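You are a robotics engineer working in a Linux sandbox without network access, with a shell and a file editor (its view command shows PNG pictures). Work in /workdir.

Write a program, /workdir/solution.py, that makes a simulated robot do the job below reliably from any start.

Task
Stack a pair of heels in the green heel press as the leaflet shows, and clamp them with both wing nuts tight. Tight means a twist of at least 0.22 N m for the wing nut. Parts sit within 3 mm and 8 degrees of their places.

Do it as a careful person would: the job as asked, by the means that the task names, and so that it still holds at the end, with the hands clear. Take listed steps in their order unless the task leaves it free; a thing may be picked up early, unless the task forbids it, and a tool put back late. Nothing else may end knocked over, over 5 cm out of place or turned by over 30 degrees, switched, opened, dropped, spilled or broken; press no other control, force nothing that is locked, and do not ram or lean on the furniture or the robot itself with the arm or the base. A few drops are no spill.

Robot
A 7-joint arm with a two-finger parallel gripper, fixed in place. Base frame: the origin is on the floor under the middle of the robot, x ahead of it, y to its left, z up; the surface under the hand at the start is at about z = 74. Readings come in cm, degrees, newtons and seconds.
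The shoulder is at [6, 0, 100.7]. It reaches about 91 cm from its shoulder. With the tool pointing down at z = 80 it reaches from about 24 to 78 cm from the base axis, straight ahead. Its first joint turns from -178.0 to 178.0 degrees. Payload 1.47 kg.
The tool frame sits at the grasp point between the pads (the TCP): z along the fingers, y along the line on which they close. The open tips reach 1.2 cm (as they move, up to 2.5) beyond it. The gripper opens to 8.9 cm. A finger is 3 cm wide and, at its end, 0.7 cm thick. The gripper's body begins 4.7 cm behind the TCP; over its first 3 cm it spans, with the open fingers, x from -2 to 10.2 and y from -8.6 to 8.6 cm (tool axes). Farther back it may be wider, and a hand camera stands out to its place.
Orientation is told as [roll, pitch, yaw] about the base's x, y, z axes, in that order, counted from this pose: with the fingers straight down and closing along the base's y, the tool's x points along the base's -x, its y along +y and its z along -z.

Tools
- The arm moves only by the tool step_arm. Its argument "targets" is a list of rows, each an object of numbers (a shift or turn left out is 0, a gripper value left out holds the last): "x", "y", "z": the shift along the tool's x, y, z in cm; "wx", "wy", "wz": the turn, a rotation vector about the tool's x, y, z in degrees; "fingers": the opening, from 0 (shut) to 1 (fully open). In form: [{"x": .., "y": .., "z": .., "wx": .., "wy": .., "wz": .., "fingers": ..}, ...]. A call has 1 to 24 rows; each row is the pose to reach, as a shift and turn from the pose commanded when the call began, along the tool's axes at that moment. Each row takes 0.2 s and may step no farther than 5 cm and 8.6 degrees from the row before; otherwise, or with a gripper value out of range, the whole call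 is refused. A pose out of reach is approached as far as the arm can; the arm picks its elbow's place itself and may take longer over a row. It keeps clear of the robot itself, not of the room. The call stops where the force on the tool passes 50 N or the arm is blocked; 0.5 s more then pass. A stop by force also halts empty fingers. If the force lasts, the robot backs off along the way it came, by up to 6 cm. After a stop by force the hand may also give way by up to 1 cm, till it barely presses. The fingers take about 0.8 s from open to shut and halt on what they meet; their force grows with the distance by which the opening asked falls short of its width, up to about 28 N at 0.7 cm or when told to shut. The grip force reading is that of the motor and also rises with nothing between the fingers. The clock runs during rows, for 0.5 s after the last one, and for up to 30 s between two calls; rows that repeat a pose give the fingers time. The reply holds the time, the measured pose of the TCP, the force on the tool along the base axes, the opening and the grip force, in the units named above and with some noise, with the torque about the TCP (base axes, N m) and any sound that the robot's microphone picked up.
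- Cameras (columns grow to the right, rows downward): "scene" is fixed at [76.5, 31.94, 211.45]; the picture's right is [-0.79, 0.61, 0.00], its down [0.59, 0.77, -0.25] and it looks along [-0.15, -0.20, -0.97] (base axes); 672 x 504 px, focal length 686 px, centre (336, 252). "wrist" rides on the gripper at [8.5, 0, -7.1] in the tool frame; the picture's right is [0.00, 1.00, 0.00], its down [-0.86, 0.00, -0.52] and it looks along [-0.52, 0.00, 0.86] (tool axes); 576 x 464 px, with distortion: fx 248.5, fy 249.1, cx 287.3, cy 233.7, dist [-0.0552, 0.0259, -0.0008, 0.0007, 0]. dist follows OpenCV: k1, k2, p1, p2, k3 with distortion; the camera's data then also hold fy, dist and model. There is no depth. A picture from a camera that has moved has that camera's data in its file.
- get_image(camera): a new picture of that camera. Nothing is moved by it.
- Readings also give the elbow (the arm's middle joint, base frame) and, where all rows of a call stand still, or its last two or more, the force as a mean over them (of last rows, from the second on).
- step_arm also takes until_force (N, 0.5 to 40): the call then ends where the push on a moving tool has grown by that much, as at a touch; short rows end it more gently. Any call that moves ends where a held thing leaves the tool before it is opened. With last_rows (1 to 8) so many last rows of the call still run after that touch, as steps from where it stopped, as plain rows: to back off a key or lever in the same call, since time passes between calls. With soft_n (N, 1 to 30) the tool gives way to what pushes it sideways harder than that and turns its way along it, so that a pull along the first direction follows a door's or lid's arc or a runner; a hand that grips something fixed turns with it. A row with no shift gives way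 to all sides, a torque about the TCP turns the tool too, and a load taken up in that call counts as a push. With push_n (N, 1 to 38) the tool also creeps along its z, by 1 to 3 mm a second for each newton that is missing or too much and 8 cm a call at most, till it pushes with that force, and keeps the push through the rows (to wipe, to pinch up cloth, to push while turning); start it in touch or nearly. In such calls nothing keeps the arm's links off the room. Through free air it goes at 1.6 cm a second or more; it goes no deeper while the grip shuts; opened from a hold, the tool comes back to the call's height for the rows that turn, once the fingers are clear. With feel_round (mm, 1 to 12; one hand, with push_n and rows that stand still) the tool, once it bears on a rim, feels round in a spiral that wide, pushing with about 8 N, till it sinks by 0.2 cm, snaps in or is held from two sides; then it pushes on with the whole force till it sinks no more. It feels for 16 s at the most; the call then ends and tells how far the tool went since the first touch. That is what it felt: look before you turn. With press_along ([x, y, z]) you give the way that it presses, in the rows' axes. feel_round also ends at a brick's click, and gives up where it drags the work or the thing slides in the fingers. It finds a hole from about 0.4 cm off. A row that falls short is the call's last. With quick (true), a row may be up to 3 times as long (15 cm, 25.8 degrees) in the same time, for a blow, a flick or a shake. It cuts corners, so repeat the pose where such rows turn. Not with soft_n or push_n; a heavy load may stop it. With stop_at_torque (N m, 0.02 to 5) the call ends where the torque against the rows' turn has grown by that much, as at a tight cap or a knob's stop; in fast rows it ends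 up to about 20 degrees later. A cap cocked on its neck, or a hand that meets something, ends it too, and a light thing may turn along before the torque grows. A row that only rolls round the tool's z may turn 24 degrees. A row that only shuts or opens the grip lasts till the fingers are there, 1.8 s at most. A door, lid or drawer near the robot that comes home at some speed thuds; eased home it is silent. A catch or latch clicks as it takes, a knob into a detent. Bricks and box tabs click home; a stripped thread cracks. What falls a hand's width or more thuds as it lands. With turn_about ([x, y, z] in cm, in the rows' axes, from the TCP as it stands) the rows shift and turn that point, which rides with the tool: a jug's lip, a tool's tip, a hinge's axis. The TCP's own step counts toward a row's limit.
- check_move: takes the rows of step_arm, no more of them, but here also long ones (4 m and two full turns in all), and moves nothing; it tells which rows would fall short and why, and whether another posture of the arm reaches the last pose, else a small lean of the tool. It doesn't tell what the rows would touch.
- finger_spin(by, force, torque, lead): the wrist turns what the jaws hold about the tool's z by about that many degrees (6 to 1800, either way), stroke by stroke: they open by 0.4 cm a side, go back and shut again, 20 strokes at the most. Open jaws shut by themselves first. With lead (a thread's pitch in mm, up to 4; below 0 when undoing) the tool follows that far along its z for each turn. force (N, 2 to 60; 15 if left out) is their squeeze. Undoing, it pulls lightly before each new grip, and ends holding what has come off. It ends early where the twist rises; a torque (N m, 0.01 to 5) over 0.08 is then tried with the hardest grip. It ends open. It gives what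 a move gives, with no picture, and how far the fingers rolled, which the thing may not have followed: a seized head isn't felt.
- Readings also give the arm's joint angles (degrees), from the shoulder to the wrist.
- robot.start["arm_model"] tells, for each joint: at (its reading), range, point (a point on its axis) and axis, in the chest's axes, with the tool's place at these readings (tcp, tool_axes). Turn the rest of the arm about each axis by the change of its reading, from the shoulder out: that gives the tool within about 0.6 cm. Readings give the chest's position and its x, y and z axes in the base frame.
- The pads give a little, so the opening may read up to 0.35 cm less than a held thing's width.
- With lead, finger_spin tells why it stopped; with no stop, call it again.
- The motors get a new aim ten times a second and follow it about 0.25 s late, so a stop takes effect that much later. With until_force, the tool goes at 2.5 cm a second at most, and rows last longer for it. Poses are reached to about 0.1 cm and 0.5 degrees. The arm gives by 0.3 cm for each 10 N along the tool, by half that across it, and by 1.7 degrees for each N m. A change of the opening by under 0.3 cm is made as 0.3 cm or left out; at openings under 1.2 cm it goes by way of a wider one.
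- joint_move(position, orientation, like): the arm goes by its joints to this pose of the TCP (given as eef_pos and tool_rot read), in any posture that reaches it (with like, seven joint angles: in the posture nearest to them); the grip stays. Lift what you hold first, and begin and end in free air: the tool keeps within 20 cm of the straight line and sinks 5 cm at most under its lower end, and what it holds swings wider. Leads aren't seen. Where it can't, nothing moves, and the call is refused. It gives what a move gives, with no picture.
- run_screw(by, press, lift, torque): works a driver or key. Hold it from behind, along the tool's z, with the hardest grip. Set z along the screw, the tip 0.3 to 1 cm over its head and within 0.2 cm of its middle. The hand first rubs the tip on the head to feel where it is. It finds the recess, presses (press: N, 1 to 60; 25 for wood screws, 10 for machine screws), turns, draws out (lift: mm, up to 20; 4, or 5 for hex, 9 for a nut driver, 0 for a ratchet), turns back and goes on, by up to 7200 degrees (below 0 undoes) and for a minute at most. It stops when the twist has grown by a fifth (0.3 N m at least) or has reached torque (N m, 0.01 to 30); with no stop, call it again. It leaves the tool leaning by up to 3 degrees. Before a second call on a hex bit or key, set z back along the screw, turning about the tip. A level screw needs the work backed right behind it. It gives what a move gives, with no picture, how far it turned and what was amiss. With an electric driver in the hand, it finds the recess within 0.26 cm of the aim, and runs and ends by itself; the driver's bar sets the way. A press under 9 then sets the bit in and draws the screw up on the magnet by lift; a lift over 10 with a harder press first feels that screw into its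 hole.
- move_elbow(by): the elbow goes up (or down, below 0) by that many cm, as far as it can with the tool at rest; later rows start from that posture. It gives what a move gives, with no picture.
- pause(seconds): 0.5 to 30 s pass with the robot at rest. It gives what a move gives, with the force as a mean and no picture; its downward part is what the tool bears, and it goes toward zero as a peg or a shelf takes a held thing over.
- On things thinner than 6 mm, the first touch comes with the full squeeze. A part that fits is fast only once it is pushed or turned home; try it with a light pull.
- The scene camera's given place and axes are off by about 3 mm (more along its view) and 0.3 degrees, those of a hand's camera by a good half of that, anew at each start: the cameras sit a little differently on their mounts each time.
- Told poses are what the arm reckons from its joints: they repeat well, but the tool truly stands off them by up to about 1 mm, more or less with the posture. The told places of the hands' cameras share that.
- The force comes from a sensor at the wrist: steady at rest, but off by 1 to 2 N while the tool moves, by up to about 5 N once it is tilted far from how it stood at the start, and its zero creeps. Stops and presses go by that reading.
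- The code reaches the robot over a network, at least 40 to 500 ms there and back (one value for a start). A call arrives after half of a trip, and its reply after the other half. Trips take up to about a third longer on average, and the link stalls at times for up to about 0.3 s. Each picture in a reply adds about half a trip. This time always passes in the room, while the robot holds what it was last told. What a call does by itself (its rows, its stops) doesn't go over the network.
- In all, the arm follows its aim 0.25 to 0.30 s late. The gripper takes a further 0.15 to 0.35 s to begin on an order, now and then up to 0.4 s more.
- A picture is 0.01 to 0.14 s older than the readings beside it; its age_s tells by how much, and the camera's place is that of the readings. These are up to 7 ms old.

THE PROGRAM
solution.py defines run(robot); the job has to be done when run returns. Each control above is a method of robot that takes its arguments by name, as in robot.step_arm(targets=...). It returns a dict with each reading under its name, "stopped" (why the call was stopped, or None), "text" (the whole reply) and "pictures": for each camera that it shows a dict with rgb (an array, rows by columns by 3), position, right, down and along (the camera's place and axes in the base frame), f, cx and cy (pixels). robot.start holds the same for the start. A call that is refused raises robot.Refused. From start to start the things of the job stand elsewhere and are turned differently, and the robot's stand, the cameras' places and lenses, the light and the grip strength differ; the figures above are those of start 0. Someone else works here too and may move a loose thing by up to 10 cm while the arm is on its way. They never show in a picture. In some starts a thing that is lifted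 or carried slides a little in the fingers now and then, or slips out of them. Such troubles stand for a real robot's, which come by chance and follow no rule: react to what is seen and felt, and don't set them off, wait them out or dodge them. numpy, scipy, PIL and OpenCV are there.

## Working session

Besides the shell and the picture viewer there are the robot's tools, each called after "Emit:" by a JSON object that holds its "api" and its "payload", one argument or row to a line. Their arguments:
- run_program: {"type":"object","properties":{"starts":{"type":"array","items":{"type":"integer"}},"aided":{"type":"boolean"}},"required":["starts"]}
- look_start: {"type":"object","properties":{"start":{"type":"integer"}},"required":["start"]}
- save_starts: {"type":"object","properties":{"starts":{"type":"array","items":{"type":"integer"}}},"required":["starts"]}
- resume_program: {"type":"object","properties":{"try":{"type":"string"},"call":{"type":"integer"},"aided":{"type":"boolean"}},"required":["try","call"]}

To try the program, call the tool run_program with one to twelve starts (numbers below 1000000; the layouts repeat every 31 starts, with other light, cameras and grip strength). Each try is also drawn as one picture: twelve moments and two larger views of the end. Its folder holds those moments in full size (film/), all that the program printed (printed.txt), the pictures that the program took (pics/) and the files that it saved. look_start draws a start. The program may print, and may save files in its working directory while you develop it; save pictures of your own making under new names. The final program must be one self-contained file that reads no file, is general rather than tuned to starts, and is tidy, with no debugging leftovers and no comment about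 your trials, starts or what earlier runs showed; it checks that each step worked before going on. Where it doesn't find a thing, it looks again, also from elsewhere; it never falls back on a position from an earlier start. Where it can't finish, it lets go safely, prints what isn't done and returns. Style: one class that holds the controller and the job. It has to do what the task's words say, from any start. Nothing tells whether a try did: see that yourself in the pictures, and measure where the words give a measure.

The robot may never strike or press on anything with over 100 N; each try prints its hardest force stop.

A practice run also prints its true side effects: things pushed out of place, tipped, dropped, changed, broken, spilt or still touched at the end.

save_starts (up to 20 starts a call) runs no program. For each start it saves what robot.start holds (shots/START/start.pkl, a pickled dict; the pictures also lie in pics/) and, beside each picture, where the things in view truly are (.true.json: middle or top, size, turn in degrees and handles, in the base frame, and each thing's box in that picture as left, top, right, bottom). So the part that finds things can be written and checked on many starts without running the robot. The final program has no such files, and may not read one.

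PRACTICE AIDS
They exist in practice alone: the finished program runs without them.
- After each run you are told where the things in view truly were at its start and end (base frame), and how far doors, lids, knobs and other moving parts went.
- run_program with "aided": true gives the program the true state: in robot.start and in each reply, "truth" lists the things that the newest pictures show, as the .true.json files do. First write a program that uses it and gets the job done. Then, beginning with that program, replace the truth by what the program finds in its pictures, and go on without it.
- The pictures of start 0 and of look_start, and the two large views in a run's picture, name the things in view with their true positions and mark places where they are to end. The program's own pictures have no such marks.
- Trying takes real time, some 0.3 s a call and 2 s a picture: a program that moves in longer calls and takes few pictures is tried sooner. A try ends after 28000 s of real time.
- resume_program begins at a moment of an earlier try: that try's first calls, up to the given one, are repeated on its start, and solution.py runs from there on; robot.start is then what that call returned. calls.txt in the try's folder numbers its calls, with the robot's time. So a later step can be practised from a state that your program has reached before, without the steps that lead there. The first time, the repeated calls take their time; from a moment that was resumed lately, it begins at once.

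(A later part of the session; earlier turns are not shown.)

```bash
cd /workdir && wc -l src/*.py && cat src/f_job.py
```

```text
   283 src/a_geometry.py
   122 src/b_models.py
   270 src/c_vision.py
   430 src/d_finding.py
   205 src/e_grasps.py
   993 src/f_job.py
  2303 total
# -------------------------------------------------------------------------------- job

MAP_CELL, MAP_HALF = 0.5, 100
SURVEY_PLACES = ((17, 8), (17, -15), (-17, -15), (-17, 8))
FARTHER_PLACES = ((0, 9), (0, -14), (-27, 20), (27, 20), (28, -5), (-32, -3), (0, -30),
                  (-26, -28), (24, -28))
Mishap = RuntimeError  # raised by a step that did not work


class HeelPressJob:
    """The controller of the arm and the job that it does."""

    def __init__(self, robot):
        self.robot = robot
        self.mount, self.chance = np.eye(4), np.random.default_rng(0)
        self.press = self.rack = self.held = None
        self.leaflets, self.loose, self.stacked = [], [], []
        self.bad_grasps, self.trail, self.falls, self.clamped = [], [], {}, False
        self.bare = np.zeros((int(2 * MAP_HALF / MAP_CELL) + 1,) * 2, np.int8)
        self.clutter = self.bare < 0
        self.note(robot.start)

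    # ---- controller

    def note(self, reply):
        """Take over the readings of a reply; tell why its call was stopped, if it was."""
        axes = Rotation.from_euler("xyz", reply["tool_rot"], degrees=True).as_matrix()
        self.tool = frame(axes, reply["eef_pos"]) @ TOOL_DOWN
        self.joints = np.array(reply["joint angles"], float)
        self.opening = reply["grip_width"]
        self.force = np.array(reply["wrist_force"], float)
        self.torque = np.array(reply["wrist_torque"], float)
        if self.held is not None and (self.opening < self.held.width * 0.6 - 0.2
                                      or "left the tool" in (reply["stopped"] or "")):
            lost, self.held = self.held, None
            self.set_fingers(lost.width + 0.5)
            self.lose(unseen(lost.kind, self.tool @ lost.grip),
                      f"the {lost.kind} slipped out of the fingers")
        return reply["stopped"]

    def run_rows(self, steps, opening=None, **options):
        """Go through shifts and turns, given in the tool's own axes, in one call."""
        rows = [dict(zip(("x", "y", "z", "wx", "wy", "wz"), map(float, step))) for step in steps]
        if opening is not None:
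            for row in rows:
                row["fingers"] = float(np.clip(opening / FULL_OPENING, 0, 1))
        try:
            return self.note(self.robot.step_arm(targets=rows, **options))
        except self.robot.Refused as refusal:
            raise Mishap(f"a move was refused ({refusal})") from None

    def glide(self, goal, step=2.0, **options):
        """Move straight to a tool pose; tell why it stopped short, if it did."""
        while True:
            way = untwist(inverse(self.tool) @ goal)
            count = int(max(np.linalg.norm(way[:3]) / step, np.linalg.norm(way[3:]) / 7)) + 1
            shares = np.minimum(np.arange(1, min(count + 1, 24) + 1) / count, 1)
            stopped = self.run_rows(shares[:, None] * way, **options)
            if stopped or count <= 24:
                return stopped

    def lower(self, height, step, force):
        """Bring the tool straight down to a height; tell whether it met something first."""
        return bool(self.glide(raised(self.tool, height - self.tool[2, 3]), step,
                               until_force=force))

    def rise(self, height):
        self.glide(raised(self.tool, height), 1.5)

    def set_fingers(self, opening):
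        self.run_rows(np.zeros((1, 6)), opening)

    def move_joints(self, joints):
        """Go straight to a posture by the joints; tell whether the robot agreed to it."""
        path = tool_path(self.joints, joints)
        swing = np.linalg.norm(path - np.linspace(path[0], path[-1], 9), axis=1).max()
        if swing > 14 or path[:, 2].min() < min(path[0, 2], path[-1, 2]) - 3:
            return self.move_joints((self.joints + joints) / 2) and self.move_joints(joints)
        goal = forward(joints)
        angles = Rotation.from_matrix((goal @ TOOL_DOWN)[:3, :3]).as_euler("xyz", degrees=True)
        try:
            reply = self.robot.joint_move(position=goal[:3, 3].tolist(),
                                          orientation=angles.tolist(), like=joints.tolist())
        except self.robot.Refused:
            return False
        if self.note(reply):
            raise Mishap("the arm was stopped on its way")
        return True

    def obstacles(self, without=()):
        """All that is known to stand on the bench, and the robot's own column."""
        solids = [solid(prism(circle(SHOULDER[:2], 7.5), BENCH_Z, SHOULDER[2] + 5))]
        if self.press is None:
            return bundle([solid(prism(rectangle(200, 200), BENCH_Z, BENCH_Z + 28))])
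        solids += solids_of(PRESS, self.press)
        if self.rack is not None:
            solids += solids_of(RACK, self.rack)
        for card in self.leaflets:
            solids += solids_of(LEAFLET, card)
            solids.append(solid(carry(card, box((-150, 150), (20, 90), (0, 100)))))
        for part in self.loose + self.stacked:
            if not any(part is other for other in without):
                solids += solids_of(part.kind, part.pose)
        return bundle(solids)

    def clearance(self, joints, obstacles):
        """The least gap round the arm, the fingers and what they hold, in a posture."""
        points = finger_probes(self.opening)
        if self.held is not None:
            points = np.r_[points, carry(self.held.grip, MODELS[self.held.kind].skin)]
        points = carry(forward(joints), points)
        return min(gaps(points, obstacles).min(), points[:, 2].min() - BENCH_Z,
                   arm_gap(joints, obstacles) + 0.5)

    def route(self, goal, detour):
        """Postures that lead to a goal posture clear of everything, or None."""
        obstacles = self.obstacles()
        ends = [self.clearance(joints, obstacles) for joints in (self.joints, goal)]

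        def clear(first, last, margin):
            count = int(abs(last - first).max() / 2.5) + 3
            return all(self.clearance(joints, obstacles) > margin
                       for joints in np.linspace(first, last, count)[1:-1])

        def ways_up(joints, margin):
            tool = forward(joints)
            inward = unit((SHOULDER - tool[:3, 3]) * (1, 1, 0))
            ways = [(0, [])]
            for height, pull in product((4, 8, 14, 22, 30), (0, 0.4)):
                via = posture(shift(*(height * (UP + pull * inward))) @ tool, joints)
                if (via is not None and abs(via - joints).max() < 70 and ways[-1][0] < height
                        and clear(joints, via, min(margin - 0.3, 1.5))):
                    ways.append((height, [via]))
            return ways

        if not detour and min(ends) > 1 and clear(self.joints, goal, min(min(ends) - 0.1, 2.0)):
            return [goal]
        outs, backs = ways_up(self.joints, ends[0]), ways_up(goal, ends[1])
        for (_, out), (_, back) in sorted(product(outs, backs), key=lambda p: p[0][0] + p[1][0]):
            if not detour and clear(([self.joints] + out)[-1], (back + [goal])[0], 1.8):
                return out + back + [goal]
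        routes = []
        for spread in np.linspace(5, 45, 150):
            out, back = (ways[self.chance.integers(len(ways))][1] for ways in (outs, backs))
            first, last = ([self.joints] + out)[-1], (back + [goal])[0]
            via = (first + (last - first) * self.chance.random(7)
                   + self.chance.normal(0, spread, 7) * (1, 0.6, 0.3, 0.6, 0.3, 0.3, 0))
            via = via.clip(*JOINT_RANGE.T)
            if (len(routes) < 8 and self.clearance(via, obstacles) > 5
                    and clear(first, via, 1.8) and clear(via, last, 1.8)):
                routes.append(out + [via] + back + [goal])
        return min(routes, key=lambda route: path_length([self.joints] + route), default=None)

    def travel(self, goal):
        """Go to a posture by a clear route; tell whether that could be done.

        Where there is none, the arm first goes back along the way it last came.
        """
        refused = False
        for _ in range(0 if goal is None else 7):
            route = self.route(goal, refused)
            if route is not None:
                self.trail = [self.joints] + route[:-1]
                if all(self.move_joints(joints) for joints in route):
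                    return True
                refused, self.trail = True, []
            elif not (self.trail and self.can_retrace() and self.move_joints(self.trail.pop())):
                break
        return False

    def can_retrace(self):
        obstacles = self.obstacles()
        return all(self.clearance(joints, obstacles) > 0.5
                   for joints in np.linspace(self.joints, self.trail[-1], 30)[5:])

    # ---- looking

    def picture(self):
        reply = self.robot.get_image(camera="wrist")
        return make_view(reply["pictures"]["wrist"], self.mount, self.tool, self.opening)

    def scene_picture(self):
        return make_view(self.robot.get_image(camera="scene")["pictures"]["scene"])

    def aim_camera(self, target, distance, yaws=range(0, 360, 30), leans=(31, 15, 45, 0)):
        """Bring the wrist camera to look at a point; tell whether that could be done."""
        obstacles, options = self.obstacles(), []
        for yaw, lean in product(yaws, leans):
            tool = hand(yaw, lean)
            tool[:3, 3] = target - carry(tool, CAMERA_AT + distance * CAMERA_LOOK)
            joints = posture(tool)
            if joints is not None and self.clearance(joints, obstacles) > 2.5:
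                options.append((strain(joints) + 0.3 * abs(joints - self.joints).max()
                                + 3 * abs(lean - leans[0]), joints))
        options.sort(key=lambda option: option[0])
        return any(self.travel(joints) for _, joints in options[:5])

    def find_press(self):
        """Find the press and the leaflets; then calibrate the wrist camera on the press."""
        views = [make_view(self.robot.start["pictures"]["scene"]),
                 make_view(self.robot.start["pictures"]["wrist"], None, self.tool, self.opening)]
        elsewhere = [(45, 0), (35, -35), (35, 35), (0, -45), (0, 45)]
        while self.press is None:
            for guess in [pose for view in views for _, pose in spot_press(view)][:4]:
                if self.aim_camera(guess[:3, 3], 46):
                    views = [self.scene_picture(), self.picture()]
                    self.press = confirm_press(views[1], guess)
                if self.press is not None:
                    break
            else:
                if not elsewhere:
                    raise Mishap("the heel press was not found")
                self.aim_camera(np.r_[elsewhere.pop(0), BENCH_Z], 50)
                views = [self.scene_picture(), self.picture()]
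        self.leaflets = spot_leaflets(views, self.press)
        plate, close = carry(self.press, (0, 0, PLATE_TOP)), []
        for yaw in heading(self.press) + np.array([0, 90, 180, 270]):
            if self.aim_camera(plate, 20, (yaw - 20, yaw, yaw + 20), (15, 0, 31)):
                close.append(self.picture())
        self.press = fit(views[1:] + close, PRESS, self.press, (0.5, 0.5, 0.15, 0, 0, 1),
                         reaches=(7, 5, 4, 3, 2.5, 2, 2),
                         mount_spread=(0.2, 0.2, 0.25, 0.2, 0.2, 0.2))
        self.mount = inverse(views[1].told) @ views[1].eye
        for view in views[1:] + close:
            self.observe(view)

    def observe(self, view=None):
        """Bring what is known of the loose parts up to date with a wrist picture."""
        view = view or self.picture()
        centre = on_level(view, view.centre, BENCH_Z)
        half = min(view.eye[2, 3] - BENCH_Z + 6, 34)
        covered = [(LEAFLET, card) for card in self.leaflets] + [(PRESS, self.press)]
        covered += [(part.kind, part.pose)
                    for part in self.stacked + [part for part in self.loose if part.fallen]]
        if self.held is not None:
            covered.append((self.held.kind, self.tool @ self.held.grip))
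        for kind, pose in covered:
            hide_thing(view, kind, pose)
        for x in [] if self.needed(BAR) else (-STUD_X, STUD_X):
            hide(view, carry(self.press, prism(circle((x, 0), 2.8), BAR_TOP, STUD_TOP + 2.5)))
        rest = copy(view)
        for kind, bottoms in ((CAUL, (0, RACK_TOP)), (BAR, (RACK_TOP, 0))):
            if self.needed(kind):
                self.merge(view, [kind], spot_bars(view, kind, centre, half,
                                                   BENCH_Z + np.array(bottoms)))
        for part in self.parts(CAUL) + self.parts(BAR):
            hide_thing(rest, part.kind, part.pose)
        kinds = [kind for kind in LAYERS if self.needed(kind)]
        if kinds:
            self.merge(rest, kinds, spot_layers(rest, centre, half, BENCH_Z))
        self.merge(rest, [NUT], spot_nuts(rest, centre, half, BENCH_Z))
        self.find_rack(rest)
        self.map_bench(copy(rest), centre, half)

    def parts(self, kind):
        return [part for part in self.loose if part.kind == kind]

    def needed(self, kind):
        """How many parts of a kind should still be lying about."""
        taken = self.stacked + [self.held] * (self.held is not None)
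        return WANTED[kind] - sum(part.kind == kind for part in taken)

    def merge(self, view, kinds, found):
        """Update the loose parts of some kinds with their sightings in one picture."""
        for kind in kinds:
            fresh = [part for part in found if part.kind == kind]
            for old in self.parts(kind):
                agree, seen = support(view, kind, old.pose)
                new = next((part for part in fresh if apart(part.pose, old.pose) < 2), None)
                if new is not None:
                    fresh = [part for part in fresh if part is not new]
                    vars(old).update(vars(better_of(old, new)))
                elif seen > 0.7 and agree < 0.3 and not lingers(view, old):
                    self.forget(old)
            for new in fresh:
                known = self.parts(kind)
                if len(known) >= self.needed(kind) > 0:
                    old = min(known, key=lambda part: apart(part.pose, new.pose))
                    if new.trust < min(old.trust, 0.7):
                        continue
                    self.forget(old)
                self.loose.append(new)

    def forget(self, part):
        self.loose = [other for other in self.loose if other is not part]

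    def find_rack(self, view):
        """Follow the rest that the bar lies on."""
        guesses = [] if self.rack is None else [self.rack]
        for bar in self.parts(BAR):
            under = shift(*bar.pose[:2, 3], BENCH_Z) @ turn(Z, heading(bar.pose))
            guesses += sorted((under @ shift(y=side * RACK_AHEAD) for side in (-1, 1)),
< truncated lines 301-660 >
...m for it."""
        obstacles, wings = self.obstacles((nut,)), under_nut(nut.pose) @ shift(y=-0.65 - PAD_HALF)
        for yaw in (-90, 90):
            tool = pinch(wings, yaw, 0, 0, 2.7, 0.3, 0).tool
            joints = working_posture(tool, obstacles)
            if joints is None or finger_gap(tool, 2.7, obstacles) < 0.3:
                continue
            if self.travel(posture(raised(tool, HOVER), joints)):
                self.glide(raised(tool, 2.5), opening=2.7)
                self.glide(tool, 0.12, until_force=4)
                self.rise(HOVER)
                nut.views, nut.trust = [], 0.1
                return True
        return False

    # ---- mounting

    def line_up(self, seat, height):
        """Hold the part level above its seat, as it is seen to sit in the fingers now."""
        for _ in range(3):
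            self.glide(raised(seat, height) @ inverse(self.held.grip))
            if self.check_grip() < 0.15:
                break

    def feel_for_hole(self):
        """Press the held part down gently and slide it round until it sinks."""
        self.run_rows(np.zeros((3, 6)), push_n=6, feel_round=3,
                      press_along=(-self.tool[2, :3]).tolist())

    def thread_on(self, seat):
        """Bring the held part down over its pins or studs; tell whether it is home."""
        kind = self.held.kind
        entry = entry_height(kind, seat.pose, self.press)
        above = raised(seat.pose, entry + 2) @ inverse(self.held.grip)
        if not self.travel(posture(above, seat.joints)):
            return False
        for offset in SEARCH_OFFSETS[:3 if kind in LAYERS else None]:
            self.line_up(seat.pose, entry + 0.8)
            if not self.held.final:
                return False
            tool = shift(*offset) @ seat.pose @ inverse(self.held.grip)
            self.glide(raised(tool, entry + 0.35))
            if not self.glide(raised(tool, entry - 0.7), 0.08, until_force=3):
                break
            if kind in LAYERS:
                self.feel_for_hole()
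                if self.tool[2, 3] < tool[2, 3] + entry - 0.6:
                    break
            self.rise(1.0)
        else:
            return False
        nearly = tool[2, 3] + seat.drop + 0.4
        if self.tool[2, 3] < nearly or not self.lower(nearly, 0.35, 14):
            self.lower(nearly - 1.0, 0.1, 9)
        return self.tool[2, 3] < nearly

    def stack(self, kind):
        """One go at getting a flat part onto the press."""
        self.fetch(kind)
        seat = self.best_seat(kind, self.held.grip, self.opening, self.obstacles())
        if self.held.final and seat is not None and self.thread_on(seat):
            self.let_go(1.3)
            self.stacked.append(SimpleNamespace(kind=kind, pose=seat.pose))
            self.rise(HOVER)
            return self.check_seated(self.stacked[-1], [self.picture()])
        blocked = self.held.final and seat is not None and apart(self.tool, self.press) < 9
        self.put_aside()
        for part in self.uppermost() if blocked else []:
            self.check_seated(part, [])

    def uppermost(self):
        """The stacked parts on which nothing lies."""
        return [part for index, part in enumerate(self.stacked)
                if all(apart(part.pose, later.pose) > 5 for later in self.stacked[index + 1:])]

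    def check_seated(self, part, views):
        """Make sure that a stacked part lies on its seat; in doubt, look from the far side too."""
        for _ in range(2 - len(views)):
            if not views or seat_support(views, part) < 0.7:
                yaws = heading(self.tool) + np.arange(120, 241, 30)
                if self.aim_camera(part.pose[:3, 3], 22, yaws, (0, 12)):
                    self.set_fingers(FULL_OPENING)
                    views.append(self.picture())
        if views and seat_support(views, part) < 0.42:
            self.stacked = [other for other in self.stacked if other is not part]
            self.lose(part, f"the {part.kind} does not lie on its seat")

    def wrist_roll(self):
        return (bearing(self.tool) - heading(self.tool) + 180) % 360 - 180

    def roll_wrist(self, roll, step, **options):
        """Turn the hand about its own axis to a roll; tell why it stopped short, if it did."""
        angle = roll - self.wrist_roll()
        count = int(abs(angle) / step) + 1
        for calls in np.array_split(np.ones(count), count // 24 + 1):
            steps = np.cumsum(calls)[:, None] * (0, 0, 0, 0, 0, angle / count)
            stopped = self.run_rows(steps, **options)
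            if stopped:
                break
        return stopped

    def go_over_stud(self, stud, roll):
        joints = posture(on_stud(stud, 0, 5.5))
        if joints is None or not self.travel(np.r_[joints[:6], joints[6] + roll]):
            raise Mishap("a stud cannot be reached")

    def screw_on(self):
        """One go at getting a wing nut onto the thread of a free stud."""
        for part, stud in product(self.parts(NUT), self.seats(NUT)):
            if np.linalg.norm((part.pose - stud)[:3, 3]) < 0.9 and tilt(part.pose) < 12:
                self.take_on_stud(part, stud)
                self.catch_thread(stud, FIRST_TURN / 2)
                break
        else:
            self.fetch(NUT)
            stud = min(self.seats(NUT), key=lambda seat: apart(seat, self.tool))
            if self.held.final and self.held.width < 2 and self.set_on_stud(stud):
                self.catch_thread(stud, 0)
        self.put_aside()

    def take_on_stud(self, part, stud):
        """Grip a nut that was left standing on a stud."""
        self.forget(part)
        self.falls[NUT] = part.pose
        self.grip_hub(SimpleNamespace(stud=stud, roll=bearing(stud) - heading(part.pose)), -155)
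        self.falls.clear()
        self.held = SimpleNamespace(kind=NUT, width=self.opening, final=True,
                                    grip=inverse(self.tool) @ part.pose)

    def set_on_stud(self, stud):
        """Set the held nut on the tip of a stud; tell whether it bears there."""
        self.go_over_stud(stud, -155)
        seat = shift(*stud[:3, 3]) @ turn(Z, heading(self.tool @ self.held.grip))
        self.line_up(seat, 0.8)
        if not self.held.final or self.held.grip[2, 2] > -0.98:
            return False
        tool = seat @ inverse(self.held.grip)
        self.glide(raised(tool, 0.4))
        self.lower(tool[2, 3] - 0.8, 0.08, 3)
        self.feel_for_hole()
        return self.tool[2, 3] > tool[2, 3] - 0.9

    def catch_thread(self, stud, turned):
        """Turn the held nut, which was `turned` before; let go of it if it withstands a pull."""
        start = self.wrist_roll()
        self.roll_wrist(min(start + FIRST_TURN, 150), 8, push_n=6,
                        turn_about=self.held.grip[:3, 3].tolist())
        turned += self.wrist_roll() - start
        height = self.tool[2, 3]
        self.glide(raised(self.tool, 1.0), 0.08, until_force=10)
        if self.tool[2, 3] < height + 0.35:
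            self.stacked.append(SimpleNamespace(
                kind=NUT, stud=stud, pose=raised(stud, -0.8), roll=self.wrist_roll() - WING_PLAY,
                gap=STUD_TOP - BAR_TOP - LEAD_IN - THREAD_PITCH * turned / 360, snags=0))
            self.let_go(ROUND_THE_WINGS - self.opening)
            self.rise(HOVER)

    def grip_hub(self, nut, least_roll):
        """Wind the wrist back and grip a nut on its stud; give the torque read before gripping."""
        roll = least_roll + (nut.roll - least_roll) % 180
        tool = on_stud(nut.stud, roll)
        if apart(self.tool, tool) < 1 and self.tool[2, 3] < tool[2, 3] + 1:
            self.roll_wrist(roll, 23)
        else:
            self.clear_press()
            self.set_fingers(ROUND_THE_WINGS)
            self.go_over_stud(nut.stud, roll)
            if self.glide(raised(tool, 0.3), 0.5, until_force=5):
                raise Mishap("the fingers met something beside a stud")
        self.glide(tool)
        zero = self.torque[2]
        self.set_fingers(0)
        if abs(self.opening - 2 * HUB_RADIUS) > 0.6:
            self.set_fingers(ROUND_THE_WINGS)
            nut.roll += 70
            raise Mishap("the fingers did not close on the hub of a wing nut")
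        return zero

    def wind(self, end, torque, zero, step):
        """Roll the wrist on to `end`, slowly where it goes hard; tell whether it met the torque."""
        stopped = False
        for _ in range(30):
            if self.wrist_roll() > (150 if stopped else end - 2):
                break
            load = self.torque[2] - zero
            if stopped or load > FREE_RUNNING - 0.02:
                if self.roll_wrist(self.wrist_roll() + 16, 0.7,
                                   stop_at_torque=max(torque - load, 0.03)):
                    return True
                stopped = False
            else:
                stopped = self.roll_wrist(min(self.wrist_roll() + 23 * step, end), step,
                                          stop_at_torque=FREE_RUNNING)
        return False

    def stroke(self, nut, torque, angle):
        """Turn a nut by up to an angle; tell whether it came tight on its seat.

        `gap` counts down its way to where the bar should lie.
        """
        zero = self.grip_hub(nut, -120)
        start = self.wrist_roll()
        tight = self.wind(min(start + angle + WING_PLAY, 110), torque, zero,
                          12 if nut.gap > 0.1 else 2.5)
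        self.leave_nut(nut, start, -WING_PLAY)
        if tight and nut.gap > SEATED and nut.snags < 6:
            nut.snags += 1
            self.ease_off(nut)
            for part in self.stacked:
                if part.kind in (CAUL, BAR):
                    self.settle(part)
            return False
        return tight

    def ease_off(self, nut):
        free = nut.gap + THREAD_PITCH / 2
        while nut.gap < free:
            self.grip_hub(nut, -30)
            start = self.wrist_roll()
            if self.roll_wrist(-150, 7):
                raise Mishap("a wing nut could not be eased off")
            self.leave_nut(nut, start, WING_PLAY)

    def leave_nut(self, nut, start, lag):
        """Let go of a nut that was turned from the wrist roll `start`, and count its turn."""
        nut.roll = self.wrist_roll() + lag
        nut.gap -= THREAD_PITCH * (nut.roll - start) / 360
        self.set_fingers(ROUND_THE_WINGS)

    def settle(self, part):
        """Grip the caul or bar, bear down and work it to and fro, in case a stud holds it up."""
        width, phase = MODELS[part.kind].width, np.linspace(0, 2 * np.pi, 49)[1:]
        tools = [pinch(part.pose, yaw, 0, 0, width, 0.3, 0).tool for yaw in (0, 180)]
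        options = [(tool, working_posture(tool, self.obstacles())) for tool in tools]
        self.clear_press()
        for tool, joints in sorted((option for option in options if option[1] is not None),
                                   key=lambda option: strain(option[1])):
            if self.travel(posture(raised(tool, HOVER), joints)):
                self.glide(raised(tool, 3), opening=width + 1.5)
                if not self.glide(tool, 0.4, until_force=4):
                    self.set_fingers(0)
                    stir = np.outer(np.sin(phase), (0.4, 0, 0, 0, 0, 0))
                    stir[:, Y] = 0.6 * np.sin(4 * phase)
                    for steps in np.split(stir, 2):
                        self.run_rows(steps, push_n=2)
                    self.set_fingers(width + 1.5)
                return self.rise(HOVER)

    def clamp(self):
        """Run both nuts down to just above the bar, then tighten them by turns."""
        nuts = [part for part in self.stacked[::-1] if part.kind == NUT]
        for nut in nuts:
            for _ in range(40):
                angle = (nut.gap - 0.05) / THREAD_PITCH * 360
                if angle < 15 or self.stroke(nut, TIGHT, angle):
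                    break
        for torque in (SNUG, TIGHT, TIGHT):
            for _ in range(14):
                nuts.reverse()
                if all([self.stroke(nut, torque, 60) for nut in nuts]):
                    break
            else:
                raise Mishap("the wing nuts did not come tight")
        self.clamped = True

    def put_aside(self):
        if self.held is not None:
            self.clear_press()
            self.set_down()

    def clear_press(self):
        """Rise until fingers and part are above the pins and studs, if they are among them."""
        if apart(self.tool, self.press) < 16:
            lowest = self.tool[2, 3] - 3
            self.rise(max(self.press[2, 3] + STUD_TOP + 1.5 - lowest, 0.5))

    # ---- the whole job

    def mount_next(self):
        kind = next(kind for kind in WANTED if self.needed(kind))
        if not self.parts(kind):
            self.search(kind)
        if not self.parts(kind):
            raise Mishap(f"no loose {kind} was found")
        if kind == NUT:
            self.screw_on()
        else:
            self.stack(kind)

    def persist(self, step, done, aim, goes=24):
        """Repeat a step until its aim is reached, backing off and looking after each mishap."""
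        troubled = False
        for goes_left in range(goes, -1, -1):
            try:
                if troubled:
                    self.recover()
                troubled = False
                if done():
                    return
                if goes_left:
                    step()
            except Mishap as mishap:
                print(f"Trying again: {mishap}.")
                troubled = True
        raise Mishap(f"could not {aim}")

    def recover(self):
        """Back off, empty the hand and find out where a part that fell is lying now."""
        self.rise(5)
        self.put_aside()
        self.observe()
        while self.falls:
            kind, place = self.falls.popitem()
            self.hunt(kind, place)
            if not self.all_known(kind):
                self.hunt(kind, place)

    def work(self):
        self.find_press()
        self.survey()
        for kind in LAYERS:
            self.persist(lambda: self.search(kind), lambda: self.all_known(kind),
                         f"find each {kind}", 3)
        for count in range(sum(WANTED.values())):
            self.persist(self.mount_next, lambda: len(self.stacked) > count, "mount the next part")
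        self.persist(self.clamp, lambda: self.clamped, "tighten the wing nuts")

    def run(self):
        try:
            self.work()
        except Mishap as mishap:
            left = [kind for kind in WANTED
                    if sum(part.kind == kind for part in self.stacked) < WANTED[kind]]
            print(f"Stopped: {mishap}. Not in place: {', '.join(left) or 'nothing'}. "
                  "The heels are not clamped.")
        for step in (self.put_aside, lambda: self.rise(15)):
            with suppress(Mishap):
                step()


def run(robot):
    HeelPressJob(robot).run()
```

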